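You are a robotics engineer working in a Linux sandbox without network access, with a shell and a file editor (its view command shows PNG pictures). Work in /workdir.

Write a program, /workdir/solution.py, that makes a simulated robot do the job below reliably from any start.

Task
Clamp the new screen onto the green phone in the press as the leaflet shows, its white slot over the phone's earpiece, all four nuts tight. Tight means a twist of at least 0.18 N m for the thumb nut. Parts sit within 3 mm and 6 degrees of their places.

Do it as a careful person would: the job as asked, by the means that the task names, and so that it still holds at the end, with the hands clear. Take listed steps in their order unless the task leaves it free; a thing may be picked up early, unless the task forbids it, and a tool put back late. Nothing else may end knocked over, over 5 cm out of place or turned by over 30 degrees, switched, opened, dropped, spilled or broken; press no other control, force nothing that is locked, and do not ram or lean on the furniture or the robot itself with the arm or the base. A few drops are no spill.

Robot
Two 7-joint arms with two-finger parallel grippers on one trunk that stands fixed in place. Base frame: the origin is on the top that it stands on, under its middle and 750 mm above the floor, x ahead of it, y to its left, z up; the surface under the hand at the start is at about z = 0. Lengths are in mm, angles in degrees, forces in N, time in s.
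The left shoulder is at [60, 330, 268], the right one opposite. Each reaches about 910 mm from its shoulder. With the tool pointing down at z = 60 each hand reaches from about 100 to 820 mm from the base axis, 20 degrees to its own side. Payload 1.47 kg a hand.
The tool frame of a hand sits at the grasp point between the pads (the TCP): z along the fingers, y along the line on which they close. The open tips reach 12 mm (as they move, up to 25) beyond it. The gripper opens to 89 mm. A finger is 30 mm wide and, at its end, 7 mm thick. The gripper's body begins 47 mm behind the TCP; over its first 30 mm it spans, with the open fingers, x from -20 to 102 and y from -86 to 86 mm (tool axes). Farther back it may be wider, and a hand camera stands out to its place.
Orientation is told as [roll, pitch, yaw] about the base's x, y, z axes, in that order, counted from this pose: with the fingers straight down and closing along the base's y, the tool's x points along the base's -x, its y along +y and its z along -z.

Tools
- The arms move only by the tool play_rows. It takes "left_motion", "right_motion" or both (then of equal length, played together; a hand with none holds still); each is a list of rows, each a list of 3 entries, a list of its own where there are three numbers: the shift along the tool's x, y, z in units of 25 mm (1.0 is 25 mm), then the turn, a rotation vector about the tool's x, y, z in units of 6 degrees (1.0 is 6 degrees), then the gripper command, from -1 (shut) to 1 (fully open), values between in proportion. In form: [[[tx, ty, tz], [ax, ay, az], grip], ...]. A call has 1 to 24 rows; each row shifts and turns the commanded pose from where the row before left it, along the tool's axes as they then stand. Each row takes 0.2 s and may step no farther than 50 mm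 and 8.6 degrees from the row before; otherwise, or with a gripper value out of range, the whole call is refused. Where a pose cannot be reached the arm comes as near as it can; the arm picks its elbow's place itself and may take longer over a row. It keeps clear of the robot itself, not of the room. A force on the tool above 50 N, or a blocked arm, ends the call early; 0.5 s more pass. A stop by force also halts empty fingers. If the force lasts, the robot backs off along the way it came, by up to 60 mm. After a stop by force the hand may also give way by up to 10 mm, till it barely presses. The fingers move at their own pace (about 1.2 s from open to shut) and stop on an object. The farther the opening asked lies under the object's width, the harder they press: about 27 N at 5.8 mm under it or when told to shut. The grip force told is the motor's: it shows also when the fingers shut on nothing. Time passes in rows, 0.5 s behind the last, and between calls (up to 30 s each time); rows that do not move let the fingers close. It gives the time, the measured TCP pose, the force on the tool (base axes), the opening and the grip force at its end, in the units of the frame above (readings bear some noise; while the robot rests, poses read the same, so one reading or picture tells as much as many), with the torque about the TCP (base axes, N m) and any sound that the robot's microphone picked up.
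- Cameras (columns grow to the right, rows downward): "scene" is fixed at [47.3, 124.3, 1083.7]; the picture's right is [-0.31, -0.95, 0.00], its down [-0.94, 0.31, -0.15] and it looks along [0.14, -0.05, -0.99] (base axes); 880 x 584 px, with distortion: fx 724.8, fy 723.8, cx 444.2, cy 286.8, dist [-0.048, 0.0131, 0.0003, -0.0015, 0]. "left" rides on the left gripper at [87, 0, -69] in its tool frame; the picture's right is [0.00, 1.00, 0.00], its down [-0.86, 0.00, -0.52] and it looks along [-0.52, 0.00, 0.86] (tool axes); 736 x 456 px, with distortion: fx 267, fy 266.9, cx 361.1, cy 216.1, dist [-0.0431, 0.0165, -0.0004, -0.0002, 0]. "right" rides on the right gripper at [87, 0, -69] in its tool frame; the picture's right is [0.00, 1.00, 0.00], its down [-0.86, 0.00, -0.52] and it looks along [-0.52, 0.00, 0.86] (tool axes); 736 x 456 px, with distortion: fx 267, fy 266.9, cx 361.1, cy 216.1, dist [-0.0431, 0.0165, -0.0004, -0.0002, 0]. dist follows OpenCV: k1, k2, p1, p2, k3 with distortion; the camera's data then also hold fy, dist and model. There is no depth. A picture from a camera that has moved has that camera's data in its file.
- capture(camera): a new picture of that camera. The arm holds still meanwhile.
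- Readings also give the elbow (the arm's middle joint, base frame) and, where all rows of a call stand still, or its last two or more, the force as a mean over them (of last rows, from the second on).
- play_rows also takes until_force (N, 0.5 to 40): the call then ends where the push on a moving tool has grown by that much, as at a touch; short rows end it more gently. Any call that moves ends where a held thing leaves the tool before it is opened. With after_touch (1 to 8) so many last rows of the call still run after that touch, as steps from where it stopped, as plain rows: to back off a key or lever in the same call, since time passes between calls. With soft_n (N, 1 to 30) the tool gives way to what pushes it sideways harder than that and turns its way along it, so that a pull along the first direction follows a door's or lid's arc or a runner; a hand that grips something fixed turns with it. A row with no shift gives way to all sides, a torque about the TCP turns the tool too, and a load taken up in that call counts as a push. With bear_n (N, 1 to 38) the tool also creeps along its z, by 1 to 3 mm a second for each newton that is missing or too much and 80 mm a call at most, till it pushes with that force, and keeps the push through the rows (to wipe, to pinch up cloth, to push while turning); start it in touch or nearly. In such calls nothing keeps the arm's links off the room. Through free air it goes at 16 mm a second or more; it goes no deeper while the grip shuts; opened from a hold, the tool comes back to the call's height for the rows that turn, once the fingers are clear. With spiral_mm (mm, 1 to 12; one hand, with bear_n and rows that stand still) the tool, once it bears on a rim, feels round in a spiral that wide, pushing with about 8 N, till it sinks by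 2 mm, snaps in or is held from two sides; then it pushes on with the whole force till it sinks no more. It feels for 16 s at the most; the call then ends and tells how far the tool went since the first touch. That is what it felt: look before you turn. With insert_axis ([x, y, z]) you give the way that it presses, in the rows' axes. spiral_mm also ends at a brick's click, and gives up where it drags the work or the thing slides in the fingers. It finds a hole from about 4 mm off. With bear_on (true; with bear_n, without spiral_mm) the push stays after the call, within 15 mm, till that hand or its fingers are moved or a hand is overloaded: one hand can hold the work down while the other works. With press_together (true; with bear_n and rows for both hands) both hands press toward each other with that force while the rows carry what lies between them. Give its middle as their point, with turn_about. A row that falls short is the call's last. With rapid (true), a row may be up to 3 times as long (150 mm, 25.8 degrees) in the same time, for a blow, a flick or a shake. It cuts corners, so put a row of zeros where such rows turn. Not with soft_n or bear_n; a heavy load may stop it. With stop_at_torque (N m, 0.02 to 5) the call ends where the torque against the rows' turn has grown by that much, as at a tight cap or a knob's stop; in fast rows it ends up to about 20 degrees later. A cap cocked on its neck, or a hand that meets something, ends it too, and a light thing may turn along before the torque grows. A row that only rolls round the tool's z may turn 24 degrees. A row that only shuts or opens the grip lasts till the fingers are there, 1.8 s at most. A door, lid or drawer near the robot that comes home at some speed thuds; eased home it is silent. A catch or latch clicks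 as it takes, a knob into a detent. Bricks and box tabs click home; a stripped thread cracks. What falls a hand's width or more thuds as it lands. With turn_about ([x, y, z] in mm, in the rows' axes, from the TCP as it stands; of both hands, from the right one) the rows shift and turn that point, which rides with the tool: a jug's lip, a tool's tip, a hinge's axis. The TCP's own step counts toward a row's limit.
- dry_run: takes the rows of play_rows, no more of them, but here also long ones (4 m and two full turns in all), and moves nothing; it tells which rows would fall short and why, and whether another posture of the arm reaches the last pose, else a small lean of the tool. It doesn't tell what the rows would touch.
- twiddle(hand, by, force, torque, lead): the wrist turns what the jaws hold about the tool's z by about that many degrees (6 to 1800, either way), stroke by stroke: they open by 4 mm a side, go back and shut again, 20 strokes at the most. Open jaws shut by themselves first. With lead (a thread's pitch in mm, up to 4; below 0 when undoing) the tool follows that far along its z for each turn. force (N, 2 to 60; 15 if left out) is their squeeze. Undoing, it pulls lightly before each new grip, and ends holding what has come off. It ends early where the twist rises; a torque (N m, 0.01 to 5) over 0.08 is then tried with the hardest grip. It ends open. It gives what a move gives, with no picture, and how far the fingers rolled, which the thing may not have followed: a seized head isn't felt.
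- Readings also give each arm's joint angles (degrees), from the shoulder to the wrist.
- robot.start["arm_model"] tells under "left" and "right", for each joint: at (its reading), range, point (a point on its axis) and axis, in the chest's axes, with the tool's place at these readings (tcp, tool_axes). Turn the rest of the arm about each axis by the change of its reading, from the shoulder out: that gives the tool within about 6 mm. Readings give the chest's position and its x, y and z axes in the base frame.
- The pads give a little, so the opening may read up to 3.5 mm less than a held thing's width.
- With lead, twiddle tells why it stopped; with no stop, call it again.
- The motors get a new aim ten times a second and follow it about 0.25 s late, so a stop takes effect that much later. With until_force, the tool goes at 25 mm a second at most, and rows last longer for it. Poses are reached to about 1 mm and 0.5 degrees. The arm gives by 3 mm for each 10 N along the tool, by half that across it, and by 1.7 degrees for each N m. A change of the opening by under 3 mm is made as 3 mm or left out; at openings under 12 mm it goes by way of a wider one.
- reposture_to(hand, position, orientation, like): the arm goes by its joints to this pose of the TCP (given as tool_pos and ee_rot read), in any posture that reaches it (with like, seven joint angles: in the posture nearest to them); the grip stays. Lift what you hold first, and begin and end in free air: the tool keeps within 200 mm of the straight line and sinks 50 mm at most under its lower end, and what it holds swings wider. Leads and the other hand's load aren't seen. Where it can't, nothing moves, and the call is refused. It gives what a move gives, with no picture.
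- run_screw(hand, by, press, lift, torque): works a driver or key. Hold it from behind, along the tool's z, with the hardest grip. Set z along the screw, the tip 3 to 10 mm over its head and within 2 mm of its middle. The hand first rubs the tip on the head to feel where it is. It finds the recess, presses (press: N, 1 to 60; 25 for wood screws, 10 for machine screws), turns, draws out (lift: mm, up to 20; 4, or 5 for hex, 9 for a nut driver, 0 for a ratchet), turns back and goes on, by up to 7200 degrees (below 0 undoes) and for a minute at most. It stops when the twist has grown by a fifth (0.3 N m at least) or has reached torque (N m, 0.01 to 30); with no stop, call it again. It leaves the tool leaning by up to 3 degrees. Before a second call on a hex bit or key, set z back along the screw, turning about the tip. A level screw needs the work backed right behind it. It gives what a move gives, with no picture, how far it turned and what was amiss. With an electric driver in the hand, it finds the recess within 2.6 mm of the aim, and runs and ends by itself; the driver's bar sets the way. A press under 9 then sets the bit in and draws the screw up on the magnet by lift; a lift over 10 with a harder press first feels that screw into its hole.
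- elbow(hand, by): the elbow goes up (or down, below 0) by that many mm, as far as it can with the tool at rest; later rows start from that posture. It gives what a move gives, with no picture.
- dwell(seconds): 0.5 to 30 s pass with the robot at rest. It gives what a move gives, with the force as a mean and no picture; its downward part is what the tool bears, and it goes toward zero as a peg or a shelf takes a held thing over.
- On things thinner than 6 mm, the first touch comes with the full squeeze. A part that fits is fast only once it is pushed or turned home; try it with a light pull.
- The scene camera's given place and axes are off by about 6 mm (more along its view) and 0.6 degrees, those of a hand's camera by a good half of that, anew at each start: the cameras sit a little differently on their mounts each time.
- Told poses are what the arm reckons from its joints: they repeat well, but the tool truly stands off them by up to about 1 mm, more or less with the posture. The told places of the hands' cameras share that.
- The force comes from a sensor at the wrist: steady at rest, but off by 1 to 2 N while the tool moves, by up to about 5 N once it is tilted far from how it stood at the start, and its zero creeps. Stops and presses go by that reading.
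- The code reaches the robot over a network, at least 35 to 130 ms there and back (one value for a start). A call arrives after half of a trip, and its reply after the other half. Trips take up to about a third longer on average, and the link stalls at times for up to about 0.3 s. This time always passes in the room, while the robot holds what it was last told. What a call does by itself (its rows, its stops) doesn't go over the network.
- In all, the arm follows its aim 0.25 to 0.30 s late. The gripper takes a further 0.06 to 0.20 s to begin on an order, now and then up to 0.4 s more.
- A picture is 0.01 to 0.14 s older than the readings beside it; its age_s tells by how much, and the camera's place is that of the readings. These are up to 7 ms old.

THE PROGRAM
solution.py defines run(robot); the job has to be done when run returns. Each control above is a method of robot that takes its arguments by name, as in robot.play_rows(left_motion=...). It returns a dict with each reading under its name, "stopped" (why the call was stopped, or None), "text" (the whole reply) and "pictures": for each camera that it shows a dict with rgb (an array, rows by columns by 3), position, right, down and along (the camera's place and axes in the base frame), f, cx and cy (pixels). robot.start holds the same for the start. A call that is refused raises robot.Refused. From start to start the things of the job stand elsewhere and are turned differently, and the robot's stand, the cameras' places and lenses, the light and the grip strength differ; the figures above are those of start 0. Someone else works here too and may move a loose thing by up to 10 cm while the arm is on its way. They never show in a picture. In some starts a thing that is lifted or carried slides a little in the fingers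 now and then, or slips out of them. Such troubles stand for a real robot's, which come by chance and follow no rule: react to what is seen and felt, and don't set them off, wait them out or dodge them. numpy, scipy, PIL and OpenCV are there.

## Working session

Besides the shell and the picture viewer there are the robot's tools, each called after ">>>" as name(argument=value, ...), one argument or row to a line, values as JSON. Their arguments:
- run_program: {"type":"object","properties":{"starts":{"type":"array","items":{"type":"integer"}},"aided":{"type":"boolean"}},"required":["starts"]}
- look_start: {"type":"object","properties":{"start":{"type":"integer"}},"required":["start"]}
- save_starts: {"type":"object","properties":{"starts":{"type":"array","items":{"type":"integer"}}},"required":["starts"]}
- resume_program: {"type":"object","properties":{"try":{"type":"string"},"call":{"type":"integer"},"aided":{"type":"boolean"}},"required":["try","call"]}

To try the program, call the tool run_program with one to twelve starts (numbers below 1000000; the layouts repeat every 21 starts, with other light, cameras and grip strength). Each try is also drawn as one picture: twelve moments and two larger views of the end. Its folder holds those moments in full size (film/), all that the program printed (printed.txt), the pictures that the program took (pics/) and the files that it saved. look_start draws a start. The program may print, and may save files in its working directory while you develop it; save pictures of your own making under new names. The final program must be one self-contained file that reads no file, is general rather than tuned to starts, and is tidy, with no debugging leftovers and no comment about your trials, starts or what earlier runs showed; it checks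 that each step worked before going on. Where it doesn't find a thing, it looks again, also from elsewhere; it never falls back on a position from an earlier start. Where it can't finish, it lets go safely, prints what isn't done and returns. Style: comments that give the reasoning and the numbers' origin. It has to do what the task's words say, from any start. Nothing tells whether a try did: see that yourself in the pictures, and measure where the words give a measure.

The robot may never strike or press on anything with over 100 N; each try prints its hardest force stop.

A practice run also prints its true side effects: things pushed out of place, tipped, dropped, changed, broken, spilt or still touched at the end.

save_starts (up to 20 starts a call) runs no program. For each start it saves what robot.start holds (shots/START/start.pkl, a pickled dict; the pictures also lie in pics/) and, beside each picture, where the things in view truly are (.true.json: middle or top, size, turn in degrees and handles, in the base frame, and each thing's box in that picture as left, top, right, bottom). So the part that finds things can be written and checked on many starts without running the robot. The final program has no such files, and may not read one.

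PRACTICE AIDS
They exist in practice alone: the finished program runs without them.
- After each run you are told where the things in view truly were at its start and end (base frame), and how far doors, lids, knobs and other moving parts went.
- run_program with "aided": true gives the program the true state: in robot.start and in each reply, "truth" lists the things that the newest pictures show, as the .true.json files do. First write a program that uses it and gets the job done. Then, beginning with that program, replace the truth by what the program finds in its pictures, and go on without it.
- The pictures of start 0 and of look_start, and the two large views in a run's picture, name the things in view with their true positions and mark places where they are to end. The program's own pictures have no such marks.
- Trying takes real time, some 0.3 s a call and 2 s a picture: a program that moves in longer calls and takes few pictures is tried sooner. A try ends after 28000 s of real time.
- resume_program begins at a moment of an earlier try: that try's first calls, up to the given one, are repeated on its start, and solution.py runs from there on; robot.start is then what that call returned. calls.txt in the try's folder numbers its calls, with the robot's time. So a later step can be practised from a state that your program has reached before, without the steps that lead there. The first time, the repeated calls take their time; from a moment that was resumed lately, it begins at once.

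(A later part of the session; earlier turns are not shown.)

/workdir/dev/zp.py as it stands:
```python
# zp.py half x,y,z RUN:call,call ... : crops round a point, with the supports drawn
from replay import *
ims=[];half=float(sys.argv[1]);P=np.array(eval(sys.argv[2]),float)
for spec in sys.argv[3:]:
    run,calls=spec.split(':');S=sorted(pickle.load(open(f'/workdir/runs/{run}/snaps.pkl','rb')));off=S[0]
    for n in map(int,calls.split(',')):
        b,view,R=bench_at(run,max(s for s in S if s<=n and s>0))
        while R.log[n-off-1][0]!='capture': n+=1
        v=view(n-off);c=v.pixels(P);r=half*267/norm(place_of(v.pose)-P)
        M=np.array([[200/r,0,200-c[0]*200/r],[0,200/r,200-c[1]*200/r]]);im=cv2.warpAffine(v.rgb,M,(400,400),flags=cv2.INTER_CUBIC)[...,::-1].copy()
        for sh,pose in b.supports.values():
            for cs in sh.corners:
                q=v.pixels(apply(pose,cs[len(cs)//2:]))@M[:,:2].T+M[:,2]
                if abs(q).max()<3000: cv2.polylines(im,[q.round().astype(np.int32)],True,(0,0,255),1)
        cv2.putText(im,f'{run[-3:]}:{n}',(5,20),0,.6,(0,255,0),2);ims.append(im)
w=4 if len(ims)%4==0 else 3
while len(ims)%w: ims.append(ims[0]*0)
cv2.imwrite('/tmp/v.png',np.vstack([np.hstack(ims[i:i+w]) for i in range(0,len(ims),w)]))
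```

```bash
cd /workdir; cat src/h_bench.py; cat src/g_plans.py
```

```text
# --------------------------------------------------------------------------------------
# The bench: what is where, as the hands' cameras show it.
# --------------------------------------------------------------------------------------

KIT = {'press': 1, 'stop': 4, 'pad': 1, 'phone': 1, 'screen': 1, 'plate': 1, 'bar': 2, 'washer': 4, 'nut': 4}
ROUND = range(0, 360, 30)
# The leaflet's steps in their order. Each seat is (x, y, z, the yaws that are right) on the press;
# each z is the one before plus that part's height, the screen lying sunk in the phone's rim.
SEATS = {
    'stop': [(*peg, BASE_TOP, (90 * k,)) for k, peg in enumerate(PEGS)],
    'pad': [(0, 0, BASE_TOP, (0, 180))],
    'phone': [(0, 0, 20.0, (0, 180))],
    'screen': [(0, 0, 26.0, (0, 180))],
    'plate': [(0, 0, 28.0, (0, 180))],
    'bar': [(x, 0, 38.0, (90, 270)) for x in (40, -40)],
    'washer': [(*stud, 50.0, ROUND) for stud in STUDS],
    'nut': [(*stud, 54.0, ROUND) for stud in STUDS],
}
# Where the cameras look straight down from for a survey, as (x, y, the tool's yaw), 420 mm up.
# Together they show all that the arms reach, most of it from three sides or more.
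SURVEY = {'right': ((330, -20, -90), (380, -330, -90), (300, -170, 180), (370, -170, 0)),
          'left': ((330, 20, 90), (380, 330, 90), (300, 560, 180), (330, 200, 180), (370, 500, 0))}


def overhead(x, y, yaw, z):
    """The tool's pose that has its camera look straight down from that place."""
    return upright(x, y, yaw, z) @ DOWN @ turn(y=31) @ shift(*-place_of(CAMERA))


class Bench:
    def __init__(self, robot):
        readings = dict(robot.start)
        self.arms = [Arm(robot, side, readings) for side in ('right', 'left')]
        for arm, other in zip(self.arms, self.arms[::-1]):
            # From the other arm's shoulder and elbow, which bulge, the robot keeps some 35 mm more.
            arm.strangers = np.r_[POLE, np.c_[other.links.balls(other.rest_posture)[0], RADII + 35 * (np.arange(len(RADII)) > 2)]]
        feet = [(FOOT, shift(*column)) for column in COLUMNS]
        self.fixed = self.own_body = stamp(np.zeros(CELLS.shape[:2], np.float32), [(MAST, np.eye(4)), *feet])
        self.foreign = np.full_like(self.fixed, TALL)
        self.parts, self.lost, self.unseen, self.press = [], [], (), None
        self.supports, self.rail_yaw, self.surveys = {}, 0.0, 0

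    def heights(self, *without):
        return stamp(self.fixed, [*self.supports.values(), *self.others(*without)])

    def room(self, *without):
        return Room(self.heights(*without))

    def others(self, *parts):
        return [part.thing for part in self.parts if part not in parts]

    def seated(self, kind):
        return [part for part in self.parts if part.kind == kind and part.seat is not None]

    def loose(self, kind):
        return [part for part in self.parts if part.kind == kind and part.seat is None]

    def goals(self, kind):
        """The free seats of a kind, as (seat, pose) for every pose in which a part is right there."""
        if kind == 'screen':
            # It goes into the phone's rim; the slot and the earpiece are both at their part's +x end.
            return [(0, raised(phone.pose, SEATS['screen'][0][2] - SEATS['phone'][0][2])) for phone in self.seated('phone')]
        taken = [part.seat for part in self.seated(kind)]
        return [(seat, self.press.pose @ upright(x, y, yaw, z)) for seat, (x, y, z, yaws) in enumerate(SEATS[kind])
                for yaw in yaws if seat not in taken]

    def use(self, arm):
        """Gets the other arm out of this one's way."""
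        for other in self.arms:
            if other is not arm:
                other.park(self.room())

    def seat_of(self, kind, pose):
        """The free seat that a part at this pose sits in, by the task's 3 mm and 6 degrees; or None."""
        for seat, goal in self.goals(kind):
            x, y, z, *tilt, yaw = untwist(inverse(goal) @ pose)
            if (np.hypot(x, y) < 3 and -2.5 < z < 2.5 + THREAD * (kind == 'nut') and norm(tilt) < 4
                    and abs(yaw) < (16 if kind in ('washer', 'nut') else 6)):
                return seat
        return None

    def goal_under(self, part):
        """The goal that a part of the stack lies askew over, on the stops and between the studs; or None."""
        for _, goal in self.goals(part.kind) if part.kind in STACK else ():
            x, y, _, *tilt, yaw = untwist(inverse(goal) @ part.pose)
            if abs(x) < 45 and abs(y) < 17 and part.pose[2, 3] < ENTRY[part.kind] + 5 and norm(tilt) < 20 and abs(yaw) < 20:
                return goal
        return None

    def survey_views(self):
        """Views of the whole table; each survey takes them from somewhat other places than the one before."""
        room, views, offset = self.room(), [], 40 * (self.surveys % 3)
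        self.surveys += 1
        for arm in sorted(self.arms, key=lambda arm: arm.parked):
            self.use(arm)
            arm.set_opening(OPEN)
            goals = [overhead(x + offset / 2, y - offset * arm.outward, yaw, 420) for x, y, yaw in SURVEY[arm.side]]
            for goal, posture in zip(goals, arm.links.postures(goals, arm.strangers)[0]):
                with contextlib.suppress(OutOfReach):
                    arm.travel(goal, posture, room)
                    views.append(arm.look())
        return views

    def look_around(self, point, arms=None, height=150):
        """Views of a place from three sides, by the arm that gets nearest to being straight over it."""
        room, offers = self.room(), []
        shifts = lattice((-60, 0, 60, 120), (-120, -60, 0, 60, 120), (0, 70, 190))
        for arm in arms or self.arms:
            stations = []
            for side in (0, 120, 240):
                tools = np.array([upright(point[0] + x, point[1] + y, side + yaw, height + z) @ DOWN
                                  for x, y, z in shifts for yaw in (-30, 30)])
                # A view may be taken from farther off, so it needn't come as near to the other arm as a grasp may.
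                postures, strains = arm.links.postures(tools, arm.strangers + (0, 0, 0, 25))
                costs = np.where(room.clearance(tools, OPEN) > 30, 2 * strains, np.inf)
                costs += norm(tools[:, :3, 3] - (*point[:2], height)) / 25
                stations.append((costs.min(), tools[costs.argmin()], postures[costs.argmin()]))
            offers.append((sum(min(cost, 100) for cost, _, _ in stations) + 2 * arm.parked, arm, stations))
        _, arm, stations = min(offers, key=lambda offer: offer[0])
        self.use(arm)
        arm.set_opening(OPEN)
        views = []
        for cost, tool, posture in sorted(stations, key=lambda station: station[2][6]):
            with contextlib.suppress(OutOfReach):
                if cost < np.inf:
                    arm.travel(tool, posture, room)
                    views.append(arm.look())
        return views

    def first_survey(self):
        """Finds the kit and calibrates the cameras on it."""
        for arm in self.arms:
            arm.attempt(at_least(arm.aim, TALL + 75))
        views, mounts = [], [arm.mount for arm in self.arms]
        for _ in range(2):
            views += self.survey_views()
            for mount in mounts:
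                learn_wood(mount, [view for view in views if view.mount is mount])
            # The large parts show even through uncalibrated cameras, and calibrate them for the small ones.
            large = choose(candidates(('press', 'pad', 'phone', 'screen', 'plate', 'bar'), views), KIT)
            calibrate(mounts, views, large, (8, 6, 4, 3, 2, 1.5))
            found = calibrate(mounts, views, choose(candidates(KIT, views), KIT), (3, 2, 1.5))
            note('FOUND', len(found))
            if len(found) == sum(KIT.values()):
                break
        self.parts = [Part(kind, pose) for kind, pose in found]
        self.unseen = [kind for kind in KIT if len(self.loose(kind)) < KIT[kind]]
        if not self.loose('press'):
            raise Setback('the press base is nowhere to be seen')
        self.press = self.loose('press')[0]
        self.map_table(views)
        # From far off, a camera's place can't well be told from its tilt; close views of the press settle that.
        for arm in sorted(self.arms, key=lambda arm: arm.parked):
            views += self.look_around(place_of(self.press.pose), [arm], 115)
        for part, (_, pose) in zip(self.parts, calibrate(mounts, views, found, (8, 6, 4, 3, 2, 1.5))):
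            part.pose = pose

    def map_table(self, views=()):
        """Maps all that stands on the table besides the kit."""
        # The stand and the rail are wood themselves; they are known by what lies on them, and remembered.
        for screen in (part for part in self.loose('screen') if on_support('screen', part.pose)):
            self.supports.setdefault('stand', (STAND, raised(screen.pose, -screen.pose[2, 3])))
        washers = np.array([place_of(part.pose) for part in self.loose('washer') if on_support('washer', part.pose)])
        if len(washers) > 1 and 'rail' not in self.supports:
            along = np.linalg.svd(washers - washers.mean(0))[2][0]
            self.rail_yaw = np.degrees(np.arctan2(along[1], along[0]))
            self.supports['rail'] = RAIL, upright(*washers.mean(0)[:2], self.rail_yaw)
        if views:
            # What a later survey shows more than the first is only a part that isn't where it was.
            self.foreign = np.minimum(self.foreign, carve(views, self.others()))
        self.fixed = np.where(self.own_body > 0, self.own_body, wall_up(open_ends(lean_leaflets(wary(self.foreign, self.others())))))

    def lose(self, part):
        """Notes that a part is somewhere near its pose, and has to be searched for."""
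        self.parts.remove(part)
        self.lost.append(part)

    def is_ours(self, kind, point):
        """What stood at a place besides the kit from the first is another's, unless the first survey missed a part."""
        near = norm(CELLS[..., :2] - point) < WIDTH[kind] / 2
        return near.any() and np.median(self.foreign[near & (self.own_body == 0)].tolist() or 0) < (STUD_TOP if kind in self.unseen else 1)

    def washer_credit(self, pose, views, masks):
        """A washer has so few edges that, aslant, it fits studs, print and others' things by chance. Its colour has
        to bear it out, which matches by 0.55 to 0.8 where it is, and it mustn't be within 35 mm of such things."""
        match = np.mean([Silhouette(view, 'washer', 'sought', pose, masks).match(pose) for view in best_views(views, pose)] or 0)
        if lean_of(pose) < 20:
            return 0.8 + 0.2 * ramp(match, 0.3, 0.55)
        cluttered = (self.foreign + self.own_body)[norm(CELLS[..., :2] - place_of(pose)[:2]) < 35].any()
        return (0.45 + 0.55 * ramp(match, 0.3, 0.55)) * (0.55 if cluttered else 1)

    def patches(self, kind, views, box, count):
        """Where the views have patches of a kind's colour and size, as (x, y, yaw, the things that were masked)."""
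        name, size, press = COLOUR[kind], SIZES[COLOUR[kind]], place_of(self.press.pose)[:2]
        alike = [part.thing for part in self.parts if COLOUR[part.kind] == name and (part.seat is None or name != 'grey')]
        plates, bars = ([part.thing for part in self.seated(under) if kind == 'washer'] for under in ('plate', 'bar'))
        for view in views:
            # The plate is as white as a washer.
            view.seek_colour(kind, [part.thing for part in self.parts if part is self.press or part.seat is not None],
                             cv2.dilate(view.cover(plates), np.ones((5, 5))) > cv2.erode(view.cover(bars), np.ones((5, 5))))

        def at_height_of(z, size, masks=alike, reach=np.inf):
            top = top_view(views, ['sought'], box, CELL, z, masks)['sought']
            return [(x, y, yaw, masks) for _, x, y, yaw in spots(top, 1 - top, box, CELL, size)
                    if norm((x, y) - press) < reach and self.is_ours(kind, (x, y))]

        # It lies on the table or on something known, but not on a peg or a stud.
        ground = sample(ndimage.grey_opening(stamp(np.zeros_like(self.fixed), self.others()), 7),
                        cells_of(grid(box, CELL))[..., ::-1], smooth=cv2.INTER_NEAREST)
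        found = at_height_of(ground + HEIGHT[kind] / 2, size)[:count]
        if kind in FLAT:
            # One that hangs on the studs, or stands on its edge against them, shows best at half their height.
            found += at_height_of(35.0, (size[0], 16), reach=130)[:1]
        if kind == 'washer':
            # It may come to rest on its edge, where only its rim is bright, or get in under a bar.
            found += at_height_of(ground + 15, (18, 7))[:count] + at_height_of(BASE_TOP + 3, size, alike + plates + bars, 130)[:1]
        return found

    def sightings(self, kind, views, box, count):
        """Where the views show a part of that kind besides the known ones, as (grade, pose), best first."""
        others, found = self.others(), []
        tops = stamp(np.zeros_like(self.fixed), others)
        for x, y, yaw, masks in self.patches(kind, views, box, count):
            levels = np.percentile(tops[norm(CELLS[..., :2] - (x, y)) < WIDTH[kind] / 2], (10, 50, 90), method='nearest').round(1)
            levels = {*levels, *(level for level in LEVELS.get(kind, ()) if level > levels[0])}
            grade, pose = fit_fallen(kind, [upright(x, y, yaw, level) for level in sorted(levels)], views, others, masks)
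            found.append((grade * (self.washer_credit(pose, views, masks) if kind == 'washer' else 1), pose))
        for plate in self.seated('plate') if kind == 'washer' else ():
            # On the plate only its edges show, so it is tried every 6 mm between the bars.
            near = best_views(views, plate.pose)
            pose, edges = max((fit_edges(kind, plate.pose @ shift(*at), near, others, (3, 3, 0, 0, 0, 0))
                               for at in lattice(range(-18, 19, 6), range(-27, 28, 6), [HEIGHT['plate']])), key=lambda fit: fit[1])
            found.append((0.8 * edges * credit(kind, pose, near, others), pose))
        for _, goal in {seat: (seat, goal) for seat, goal in self.goals(kind)}.values():
            for lift in (0, 4, 8) if kind in ('washer', 'nut') else (0,):
                pose, edges = fit_facing(kind, raised(goal, lift), best_views(views, goal), others, (1, 1, 2, 0, 0, 2))
                found.append((0.9 * edges * credit(kind, pose, best_views(views, goal), others), pose))
        note('sightings', *(np.r_[grade, place_of(pose), lean_of(pose) * np.sign(pose[2, 2])] for grade, pose in sorted(found, key=lambda entry: -entry[0])[:3]))
        return sorted(found, key=lambda entry: -entry[0])

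    def look_for(self, part, point):
        """Whether a lost part is found round that point. Of a part that is there, 0.6 to 0.9 of the
        edges show in their places; of one that isn't, up to 0.3 by chance, and up to 0.5 from afar."""
< truncated lines 246-423 >
..., WIDTH[kind], 1, (15, -15, 45, -45)),
                *((x, 0, 90, WIDTH[kind], 5 * (lean_of(pose) < 3), (0,)) for x in (0, 25, -25))]
    if kind not in ('washer', 'nut'):
        return [(x, 0, 90, WIDTH[kind], abs(x) / 12, leans) for x in (0, 10, -10, 25, -25, 42, -42, 56, -56)]
    level = np.degrees(np.arctan2(pose[2, 1], pose[2, 0])) + 90
    if lean_of(pose) > 40:
        yaws = [level]
    elif on_support(kind, pose):
        yaws = [rail_yaw - yaw_of(pose) + 90]
    else:
        yaws = np.arange(0, 180, 30) + level * (lean_of(pose) > 4)
    return [(0, 0, yaw, WIDTH[kind], 0, leans) for yaw in yaws]


def finger_places(kind, width, lean, room):
    """Where the tips can be, as (aside, depth, cost), from a point on the part that is `room` over the floor."""
    if not lean:
        # Taken by its upper half or with the fingers set aside, a part needs less room, but may slide less before it falls.
        deep = GRIP_HEIGHT[kind] - TIPS[kind]
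        return ([(0, deep, 0)] + [(0, GRIP_HEIGHT[kind] - HEIGHT[kind] / 2, 1.5)] * int(HEIGHT[kind] > 6)
                + [(aside, deep, 2) for aside in (10, -10) if kind in ('stop', 'nut', 'washer') and width > 10])
    # Leaning about the closing axis keeps the pads flat on the part, but lowers one corner of the tips. That
    # corner goes under the point, so that the point is well within the pads; or, to save room, it stays behind.
    sine, cosine = np.sin(np.radians(abs(lean))), np.cos(np.radians(lean))
    depth = min(5, room / (sine + cosine))
    return ([(np.sign(lean) * max(15 - (room - depth * cosine) / sine, 0), depth, abs(lean) / 12)] * (width > 10)
            + [(0, 0, abs(lean) / 12 + 1)] * (kind == 'stop'))


def grasps(kind, pose, rail_yaw, past):
    """The tool's poses in the part's frame, with the tips reaching past a thin part or not. Only plain ones, square to a
    level part, are sure enough for the press; the others are for getting a part out of a tight place or back on its feet."""
    floor = max(lowest_point(kind, pose), 0) + (TIPS[kind] if past else np.clip(TIPS[kind], 0.7, 1.5))
    bearing = TIPS[kind] < 0 and not past and lean_of(pose) < 3
    found = []
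    for (x, y, yaw, width, cost, leans), way in itertools.product(pinches(kind, pose, rail_yaw, past), (1, -1)):
        closing = way * (pose @ turn(z=yaw))[:3, 0]
        down = -pose[:3, 2] * np.sign(pose[2, 2]) if lean_of(pose) < 40 else unit(closing * closing[2] - (0, 0, 1))
        pinch = frame(apply(pose, (x, y, GRIP_HEIGHT[kind])), np.c_[np.cross(closing, down), closing, down])
        for lean in way * np.array(leans) if abs(closing[2]) < 0.65 and (len(leans) > 2 or not tipped(pose)) else ():
            for aside, depth, extra in finger_places(kind, width, lean, pinch[2, 3] - floor):
                tips = pinch @ turn(y=lean) @ shift(aside, 0, depth)
                tips = raised(tips, max(floor - lowest_tip(tips, width), 0))
                # Raised clear of the table, the pads must still cover a third of the part's sides.
                if (inverse(tips) @ pinch)[2, 3] < HEIGHT[kind] / 6:
                    square = lean == aside == 0 or kind == 'screen'
                    plain = square and abs(x) < 28 and yaw % 90 * (kind == 'stop') == 0 and pose[2, 2] > 0.998
                    tool = inverse(pose) @ tips @ shift(z=-tip_reach(width))
                    found.append(Grasp(tool, width, tool, width, cost + extra, plain, bearing))
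    return found


def face_grasps(kind, pose):
    """A flat part that has fallen on its edge, or against the studs, stands too steeply for the fingers to get at its
    lower edge. They take it by its faces, up to 14 mm down from its upper edge. The hand may stand up to 36 degrees
    steeper than the part, which then swings in line with the fingers."""
    found, half, width, depth = [], SHAPES[kind].corners[0].max(0), HEIGHT[kind], min(14, 0.4 * WIDTH[kind])
    for out in np.array([(1, 0, 0), (-1, 0, 0), (0, 1, 0), (0, -1, 0)]) if kind not in ('nut', 'stop') else ():
        along = np.cross((0, 0, 1), out)
        for share, cant in itertools.product((0, 0.25, -0.25, 0.5, -0.5), (0, 18, 36)) if pose[2, :3] @ out > 0.35 else ():
            middle = frame((out + share * along + (0, 0, 0.5)) * half - depth / 2 * out, np.c_[-along, (0, 0, 1), -out])
            span = width / np.cos(np.radians(cant)) + depth * np.tan(np.radians(cant))
            for roll in (0, 180):
                tool = turn(z=roll) @ shift(z=depth / 2 - tip_reach(width))
                onset = middle @ turn(x=cant * np.sign(pose[2, 2])) @ tool
                if (pose @ onset)[2, 2] < -0.45:
                    found.append(Grasp(middle @ tool, width, onset, span, 2 + 3 * abs(share) + cant / 12, False, False))
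    return found


def pick_options(arm, part, room, rail_yaw, plain):
    """The grasps that the arm can make, the easiest first."""
    # A thin part that has fallen on something may have room under its edges, as on its stand.
    depths = {on_support(part.kind, part.pose), TIPS[part.kind] < 0 and lowest_point(part.kind, part.pose) > 3}
    offered = [grasp for past in depths for grasp in grasps(part.kind, part.pose, rail_yaw, past)] + face_grasps(part.kind, part.pose)
    open_grasps = {k: grasp for k, grasp in enumerate(offered) if grasp.plain or not plain}
    fitting = []
    # The fingers come in with 6 mm of play on each side, or with less where neighbours are close.
    for (play, cost), span in itertools.product(((6, 0), (3, 1.5), (2, 4)), {grasp.span for grasp in open_grasps.values()}):
        keys = [k for k, grasp in open_grasps.items() if grasp.span == span]
        tools = np.reshape([part.pose @ open_grasps[k].onset for k in keys], (-1, 4, 4))
        for k in itertools.compress(keys, room.fits(tools, span, play, tight=play < 3)):
            grasp = open_grasps.pop(k)
            fitting.append((grasp.cost + cost, k, grasp, span + 2 * play))
    if not fitting:
        return []
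    postures, strains = arm.approaches(np.array([part.pose @ grasp.onset for _, _, grasp, _ in fitting]))
    spot = tuple((place_of(part.pose) // 20).tolist())
    return sorted((Pick(cost + strain, (arm.side, spot, k, plain), grasp, opening, posture)
                   for (cost, k, grasp, opening), posture, strain in zip(fitting, postures, strains) if strain < np.inf),
                  key=lambda pick: pick.cost)


def pair_up(arm, part, picks, goals_for, room, seated):
    """Plans that join each pick with those of its goals, each a (seat, part's pose, cost), that the same hand can reach."""
    pairs = [(pick, goal) for pick in picks for goal in goals_for(pick.grasp)]
    tools = np.array([raised(pose, drop_gap(part.kind) * seated) @ pick.grasp.tool for pick, (_, pose, _) in pairs])
    widths, free = np.array([pick.grasp.width for pick, _ in pairs]), np.zeros(len(pairs), bool)
    for width in set(widths):
        free[widths == width] = room.fits(tools[widths == width], width, 5, tight=seated)
    fitting = np.flatnonzero(free)
    if not len(fitting):
        return []
    # Many pairs end in the same pose of the tool.
    _, first, same = np.unique(tools[fitting].reshape(-1, 16).round(2), axis=0, return_index=True, return_inverse=True)
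    postures, strains = arm.approaches(tools[fitting][first])
    return [Plan(pick.cost + cost + strains[k] + norm(place_of(pose) - place_of(part.pose)) / 500
                 + abs(postures[k, 6] - pick.posture[6]) / 300 + 0.5 * arm.parked,
                 pick.key, arm, part, pick.grasp, pick.opening, pick.posture, pose, seat)
            for (pick, (seat, pose, cost)), k in zip((pairs[i] for i in fitting), same.ravel()) if strains[k] < np.inf]


def find_way(plan, room):
    """The tool's poses from a plan's grasp to straight over its goal; or None.

    The way is as low as the room allows, and over bare wood where it can be, so that a part that falls does no harm.
    """
    arm, width, start, end = plan.arm, plan.grasp.width, plan.part.pose @ plan.grasp.onset, plan.goal @ plan.grasp.tool
    load, shares = apply(inverse(plan.grasp.tool), underside(plan.part.kind)), np.linspace(0, 1, 49)
    last_height = CARRY if plan.seat is None else ENTRY[plan.part.kind] + 9
    # A hand that has ducked under something first backs out.
    backing = np.array([backed(start, by) for by in np.linspace(0, HOVER, 11)])
    backing = backing[:1 + np.argmax(room.clearance(backing, width, load, closely=True) > -20)]
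    start = backing[-1]
    yaw = yaw_of(end @ inverse(start))
    rest = untwist(inverse(turn(z=yaw) @ start) @ end) * (0, 0, 0, 1, 1, 1)
    line = place_of(end) - place_of(start)
    aside = unit(np.cross((0, 0, 1), line))
    ways = []
    # The hand turns the short or the long way round, at any stage of a straight or a bowed way.
    for total, (early, late), bow in itertools.product((yaw, yaw - np.copysign(360, yaw)),
                                                       ((0, 1), (0.4, 1), (0, 0.6), (0.35, 0.65)),
                                                       (0, 35, -35, 70, -70, 110, -110, 170, -170, 260, -260)):
        turned = ramp(shares, early, late)
        poses = np.tile(np.eye(4), (len(shares), 1, 1))
        poses[:, :3, :3] = (Rotation.from_rotvec(np.outer(turned, (0, 0, total)), degrees=True).as_matrix() @ start[:3, :3]
                            @ Rotation.from_rotvec(np.outer(turned, rest[3:]), degrees=True).as_matrix())
        poses[:, :3, 3] = place_of(start) + np.outer(shares, line) + np.outer(4 * bow * shares * (1 - shares), aside)
        lowest = (poses[:, 2, :3] @ load.T).min(1) + poses[:, 2, 3]
        run = np.r_[0, norm(np.diff(poses[:, :2, 3], axis=0)).cumsum()]
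        # Where the part starts from, it may be closer to things than it is allowed to come on its way.
        need = 8 - room.clearance(poses, width, load)
        need[run < 12] = 8 - room.clearance(poses[run < 12], width, load, closely=True)
        heights = poses[:, 2, 3] + np.maximum(need, CARRY - lowest)
        heights[-1] = max(heights[-1], poses[-1, 2, 3] + last_height - lowest[-1])
        heights = (ndimage.maximum_filter1d(heights, 3) - abs(run[:, None] - run)).max(1)
        lowest, poses[:, 2, 3] = lowest + heights - poses[:, 2, 3], heights
        if lowest.max() < 190:
            over_things = (heights_at(room.wide, placed(load, poses)) > 0).mean(1)[1:] @ np.diff(run)
            ways.append((run[-1] / 300 + over_things / 25 + abs(total) / 180 + (late - early < 1) / 10
                         + lowest.mean() / 15 + lowest.max() / 60, poses))
    if not ways:
        return None
    costs, ways = map(np.array, zip(*sorted(ways, key=lambda way: way[0])))
    # Follow each way with the joints, from the grasp to the part's goal.
    joints, worst = np.tile(plan.posture, (len(ways), 1)), np.zeros(len(ways))
    for poses in [*np.swapaxes(ways, 0, 1)[::2], np.tile(end, (len(ways), 1, 1))]:
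        joints, reached = arm.links.solve(poses, joints, 4)
        worst = np.maximum(worst, np.where(reached, arm.links.strain(joints, arm.strangers), np.inf))
    best = (costs + worst).argmin()
    if worst[best] == np.inf:
        return None
    kept = [*backing[1:], ways[best, 0]]
    for pose, following in zip(ways[best, 1:], ways[best, 2:]):
        distance, angle = apart(kept[-1], following)
        if distance > 28 or angle > 7.5:
            kept.append(pose)
    return kept + [ways[best, -1]]


def layings(part, grasp, as_it_is):
    """The attitudes, each with a cost, in which to let go of a part on the table.

    The hand turns a tipped part about the closing axis, by a quarter turn at most: from its head to its
    side, or from its side to its foot. It needn't go quite all the way, as the part falls the rest. One that
    is held by its faces is set on its far edge, and sinks on its back as the fingers draw out.
    """
    up, own_z = part.pose[2, :3], np.array((0, 0, 1))
    side = np.cross(own_z, grasp.tool[:3, 1])
    if norm(side) < 0.1:
        ups = [(own_z - np.tan(np.radians(short)) * grasp.tool[:3, 2], short / 12 - 2.5) for short in (30, 40, 50)]
    elif not tipped(part.pose):
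        ups = [(own_z, 0)]
    elif as_it_is:
        ups = [(up, 0)]
    elif up[2] < -0.7:
        ups = [(way * side - np.tan(np.radians(short)) * own_z, short / 12) for way in (1, -1) for short in (0, 14)]
    else:
        ups = [(own_z + np.tan(np.radians(short)) * np.sign(up @ side) * side, short / 12) for short in (0, 14, 28)]
    for up, cost in ups:
        pose = lying(part.kind, up)
        # Where a fingertip touches first, the part drops the rest.
        drop = max(0.7 - lowest_tip(pose @ grasp.tool @ shift(z=tip_reach(grasp.width)), grasp.width), 0)
        if drop < 5 and lean_of(pose @ grasp.tool) < 63 and (pose @ grasp.tool)[2, 2] < 0:
            yield raised(pose, drop), cost + drop / 4 * tipped(part.pose)


def slides(kind, pose, room):
    """The shifts that take a part to bare wood: first those that end with room for the fingers, go
    downhill and cross least. None runs it further into anything."""
    points, level = underside(kind) * (1, 1, 0), upright(*place_of(pose)[:2], yaw_of(pose))
    roomy = np.r_[points, points * (1, 1 + 20 / WIDTH[kind], 0)]
    found = []
    for way in unit(disc(1)):
        poses = np.array([shift(*by * way) @ level for by in range(0, 190, 5)])
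        under = heights_at(room.near, placed(points, poses)).mean(1)
        taller = (heights_at(room.wide, placed(points, poses)) > apply(pose, points)[:, 2].max() + 2).mean(1)
        for cramped, (heights, outline) in enumerate(((room.wide, roomy), (room.near, roomy), (room.bare, points))):
            # The part lags behind the fingers, and what it leans on may come along: it goes 20 mm farther than it must.
            clear = np.convolve(room.headroom(heights, outline, poses) >= 0, np.ones(5))[:len(poses)] == 5
            steps = clear.argmax()
            if steps and under[:steps].max() < under[0] + 1 and taller[:steps].max() < taller[0] + 0.04:
                found.append((60 * cramped + under[:steps].sum() + steps - 40 * way @ pose[:2, 2], 5 * steps * way))
    return [shift(*by) for _, by in sorted(found, key=lambda entry: entry[0])]


def free_spots(kind, heights, start, end, shoulders):
    """Places on bare wood with room for a part and the fingers, those with the least detour first.

    They keep 280 mm from the shoulders: nearer to its own foot, an arm has to contort itself.
    """
    free = ((ndimage.distance_transform_edt(heights <= 0) * CELL > WIDTH[kind] / 2 + 22)
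            & (ndimage.distance_transform_edt(heights <= STUD_TOP) * CELL > 100))
    spots = CELLS[free][:, :2]
    spots = spots[np.all([norm(spots - shoulder[:2]) > 280 for shoulder in shoulders], 0)]
    spots = spots[np.argsort(norm(spots - start[:2, 3]) + norm(spots - end[:2, 3]))]
    while len(spots):
        yield spots[0]
        spots = spots[norm(spots - spots[0]) > 45]
```

```bash
cd /workdir; ls runs/062_start369 | head; ls runs/062_start369/film; sed -n 240,345p src/h_bench.py
```

```text
calls.txt
film
film.png
notes.txt
pics
printed.txt
rec.pkl
snaps.pkl
solution.py
00_0s.png
01_36s.png
02_90s.png
03_129s.png
04_198s.png
05_295s.png
06_472s.png
07_661s.png
08_830s.png
09_984s.png
10_1229s.png
11_1456s.png
        note('sightings', *(np.r_[grade, place_of(pose), lean_of(pose) * np.sign(pose[2, 2])] for grade, pose in sorted(found, key=lambda entry: -entry[0])[:3]))
        return sorted(found, key=lambda entry: -entry[0])

    def look_for(self, part, point):
        """Whether a lost part is found round that point. Of a part that is there, 0.6 to 0.9 of the
        edges show in their places; of one that isn't, up to 0.3 by chance, and up to 0.5 from afar."""
        for _ in range(2):
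            box = np.repeat(point[:2], 2) + (-170, 170, -170, 170)
            views = self.look_around(point)
            # Whatever befell the part may have moved the press too, and with it all that sits on it.
            if self.is_gone(self.press, views, 0.25):
                self.find_press()
            grade, pose = next(iter(self.sightings(part.kind, views, box, 5) if views else ()), (0, None))
            off = norm(place_of(pose)[:2] - point[:2]) if grade else 0
            if not 0.25 < grade < 0.65 or off < 50:
                break
            point = place_of(pose)
        found = grade > (0.5 if off < 120 else 0.65)
        if found:
            part.pose, part.seat, part.snug, part.fast = pose, self.seat_of(part.kind, pose), False, False
            self.parts.append(part)
            note('REFOUND', part.kind, place_of(pose), np.degrees(np.arccos(pose[2, 2])), part.seat, grade, truth(self.arms[self.arms[0].parked], part.kind, place_of(pose)))
            self.check_neighbours(part, views)
        return found

    def is_gone(self, part, views, least):
        """Whether the views show a good share of a part's place, but less than that share of its edges there."""
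        others = self.others(part)
        return (any(Sight(view, *part.thing, others).share > 0.4 for view in views)
                and fit_edges(part.kind, part.pose, views, others, (1, 1, 0, 0, 0, 1))[1] < least)

    def check_neighbours(self, fallen, views):
        """A part that falls may knock the loose ones near it aside."""
        for part in [part for part in self.parts if part not in (fallen, self.press) and part.seat is None]:
            if norm(place_of(part.pose) - place_of(fallen.pose)) < 130 and self.is_gone(part, views, 0.45):
                note('neighbour', part.kind)
                self.lose(part)

    def search(self, part):
        """Finds a part again: round where it was last, if that is known, and then all over the table."""
        if part.pose is not None and self.look_for(part, place_of(part.pose)):
            return self.map_table()
        views = self.survey_views()
        for grade, pose in self.sightings(part.kind, views, TABLE, 10)[:3]:
            if grade > 0.05 and self.look_for(part, place_of(pose)):
                return self.map_table(views)
        raise Setback(f'a {part.kind} is nowhere to be seen')

    def follow(self, part, view, whole=False):
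        """Measures a part anew in a close view, and makes sure that it is still there. Close by the fingers and
        in their shade fewer of its edges show; which way round it lies can only be told from the whole of it."""
        spin = 0 if part.kind in ('nut', 'washer') and lean_of(part.pose) < 4 else 3
        pose, agree = fit_edges(part.kind, part.pose, [view], self.others(part), (2, 2, 0, 0, 0, spin), CLOSE)
        facing = heading(part.kind, pose, [view]) if whole else 0
        note('follow', untwist(inverse(part.pose) @ pose)[[0, 1, 5]], agree, facing)
        if agree < (0.45 if whole else 0.33) or apart(pose, part.pose)[0] > 6 or facing < -1:
            raise Setback(f'the {part.kind} is not where it was')
        part.pose = pose

    def move_press(self, pose):
        motion = pose @ inverse(self.press.pose)
        for part in self.parts:
            if part is self.press or part.seat is not None:
                part.pose = motion @ part.pose

    def follow_press(self, view):
        """Measures the press anew, by its own edges and by those of the stops, which sit on it without play."""
        before = self.press.pose
        members = [(part, inverse(before) @ part.pose) for part in (self.press, *self.seated('stop'))]
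        sights = [Sight(view, SHAPES[part.kind], part.pose, self.others(part)) for part, _ in members]
        pose = before @ twist(adjust(sights, lambda x: [(before @ twist(x) @ place, None) for _, place in members],
                                     (2, 2, 0.7, 0, 0, 1.5), CLOSE))
        agree = np.average([agreement([sight], pose @ place) for sight, (_, place) in zip(sights, members)],
                           weights=[len(sight.points) + 1e-6 for sight in sights])
        note('press', untwist(inverse(before) @ pose)[[0, 1, 5]], pose[2, 3], agree)
        if agree < 0.25:
            raise PressMoved('the press is not where it was')
        # The press stands on the table: what it seems to be off that is an error of distance along the view.
        along = view.pose[:3, 2]
        self.move_press(frame(-pose[2, 3] * along / along[2]) @ pose)

    def press_in(self, views):
        """Where the views show the press, as (pose, agreement). What sits on it hides its own colour, so it
        is taken for a patch of any of the kit's colours. Its two ends are alike, so the lesser turn is taken."""
        before = self.press.pose
        box = np.repeat(place_of(before)[:2], 2) + (-250, 250, -250, 250)
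        top = top_view(views, ('wood', 'grey', 'yellow', 'red', 'blue'), box, CELL, BASE_TOP)
        wood, fits = top.pop('wood'), [(before, 0.0)]
        for _, x, y, yaw in spots(np.minimum(sum(top.values()), 1), wood, box, CELL, SIZES['teal'])[:3]:
            pose = min((upright(x, y, yaw + half) for half in (0, 180)), key=lambda pose: apart(pose, before)[1])
            load = [(SHAPES[part.kind], pose @ inverse(before) @ part.pose) for part in self.parts if part.seat is not None]
            fits.append(fit_hopping('press', pose, views, load, (3, 3, 0, 0, 0, 4), 4))
        return max(fits, key=lambda fit: fit[1])

    def find_press(self):
        """Finds the press again: from over where it was, or else in a survey of the table."""
        pose, agree = self.press_in(self.look_around(place_of(self.press.pose), height=220))
        if agree < 0.5:
            pose, agree = self.press_in(self.survey_views())
        note('PRESS', place_of(pose), agree)
        if agree > 0.4:
            self.move_press(pose)
```

```bash
cd /workdir; cat dev/t85.py; cat dev/replay.py; python3 dev/zp.py 120 174,-236,2 062_start369:610,611,612,613 2>&1 | tail -3
```

```text
from cases import *
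import time
C=pickle.load(open('cases.pkl','rb'))
def hover(bench,tools,opening,onward):
    P=bench.press.pose
    print('   hover',len(tools),[(*apply(inverse(P),place_of(t))[:2].round().tolist(),round(yaw_of(inverse(P)@t@DOWN))) for t in tools[:4]],'slide',(onward[:3,3]@P[:3,:3]).round())
    if not len(tools): raise OutOfReach('x')
    raise End
import lib
lib.hover_over=hover
for run,m in [('061_start359',716),('061_start361',734),('061_start361',858)]:
    c=next(c for c in C if c[:2]==(run,m));b,vs,box,n=setup(c);t0=time.time()
    g,p=b.sightings('washer',vs,box,n)[0];part=Part('washer',p)
    b.parts=[q for q in b.parts if q.kind!='washer' or q.seat is not None]+[part]
    pl=Planner(b).choose('washer')
    print(run,m,apply(inverse(b.press.pose),place_of(p)),lean_of(p).round(),pl and (round(pl.cost,1),pl.seat,place_of(pl.goal)),'%.0fs'%(time.time()-t0));t0=time.time()
    try: slide_clear(b,part)
    except (End,Setback) as e: print('  ',repr(e),'%.0fs'%(time.time()-t0))
from lib import *
import lib
class End(BaseException): pass
class Replay:
    """Gives back a recorded run's replies; raises End at call `upto`."""
    class Refused(Exception): pass
    def __init__(s,run,upto=10**9):
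        s.dir=glob.glob(f'/workdir/runs/{run}*')[0] if '_' not in run else '/workdir/runs/'+run
        s.start,s.log=pickle.load(open(s.dir+'/rec.pkl','rb'));s.i=0;s.upto=upto;s.truth=None
        for c,p in (s.start.get('pictures') or {}).items():
            if os.path.exists(f'{s.dir}/pics/000_{c}.png'): p['rgb']=s.pic(0,c)
    def pic(s,n,c):
        if n:
            fs=sorted((f for f in os.listdir(s.dir+'/pics') if f.endswith('.png') and not f.startswith('000')),key=lambda f:int(f.split('_')[0]))
            f=fs[::-1][sum(l[0]=='capture' for l in s.log[n:])];assert c in f
        else: f=f'000_{c}.png'
        return np.ascontiguousarray(cv2.imread(f'{s.dir}/pics/{f}')[...,::-1])
    def reply(s,i):
        n,k,r=s.log[i-1]
        if n=='capture': r=dict(r,pictures={c:dict(p,rgb=s.pic(i,c)) for c,p in r['pictures'].items()})
        return r
    def __getattr__(s,name):
        def f(**k):
            if s.i>=min(len(s.log),s.upto): raise End
            n,k0,r=s.log[s.i]
            if n!=name: print('DIVERGED at',s.i+1,n,name);raise End
            s.i+=1
            if isinstance(r,str): raise s.Refused(r)
            s.truth=r.get('truth',s.truth)
            return s.reply(s.i)
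        return f
def locals_at_end(f):
    """runs f; on any exception gives {function name: locals}"""
    import traceback
    try: f()
    except BaseException as e:
        tb=e.__traceback__;out={}
        while tb: out[tb.tb_frame.f_code.co_name]=tb.tb_frame.f_locals;tb=tb.tb_next
        print('ended by',type(e).__name__,e);return out
def bench_at(run,n):
    """the bench of that snapshot (n as in the SNAP note), and a function that gives the view of a call"""
    import zlib
    R=Replay(run);d=pickle.loads(pickle.load(open(R.dir+'/snaps.pkl','rb'))[n]);R.start={**d['readings'],**R.start} if 'arm_model' not in R.start else R.start
    b=Bench(R);b.fixed=np.frombuffer(zlib.decompress(d['fixed']),np.float16).astype(np.float32).reshape(-1,b.fixed.shape[1]);b.fixed=np.pad(b.fixed,((0,len(CELLS)-len(b.fixed)),(0,0)),constant_values=1000);b.foreign=np.frombuffer(__import__('zlib').decompress(d['foreign']),np.float16).astype(np.float32).reshape(b.fixed.shape) if 'foreign' in d else np.where(b.fixed>=1,np.minimum(b.fixed,TALL),0)*(b.own_body==0);b.rail_yaw=d['rail_yaw']
    for v in d['parts']: b.parts.append(Part(v['kind'],v['pose']));vars(b.parts[-1]).update(v)
    for v in d.get('lost',()): b.lost.append(Part(v['kind'],v['pose']));vars(b.lost[-1]).update(v)
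    b.press=b.loose('press')[0]
    for k,(cs,pose) in d['supports'].items(): b.supports[k]=(functools.reduce(Shape.solid,cs,Shape()),pose)
    b.arms[0].readings.update(d['readings'])
    for a,v in zip(b.arms,d['arms']): vars(a.mount).update(v.pop('mount'));vars(a).update(v)
    def view(i):
        c=R.log[i-1][1]['camera'];w=next(l[2][c+'_gripper_width'] for l in R.log[i-1::-1] if isinstance(l[2],dict) and 'time_s' in l[2])
        return View(R.reply(i)['pictures'][c],b.arms[c=='left'].mount,w)
    return b,view,R
```

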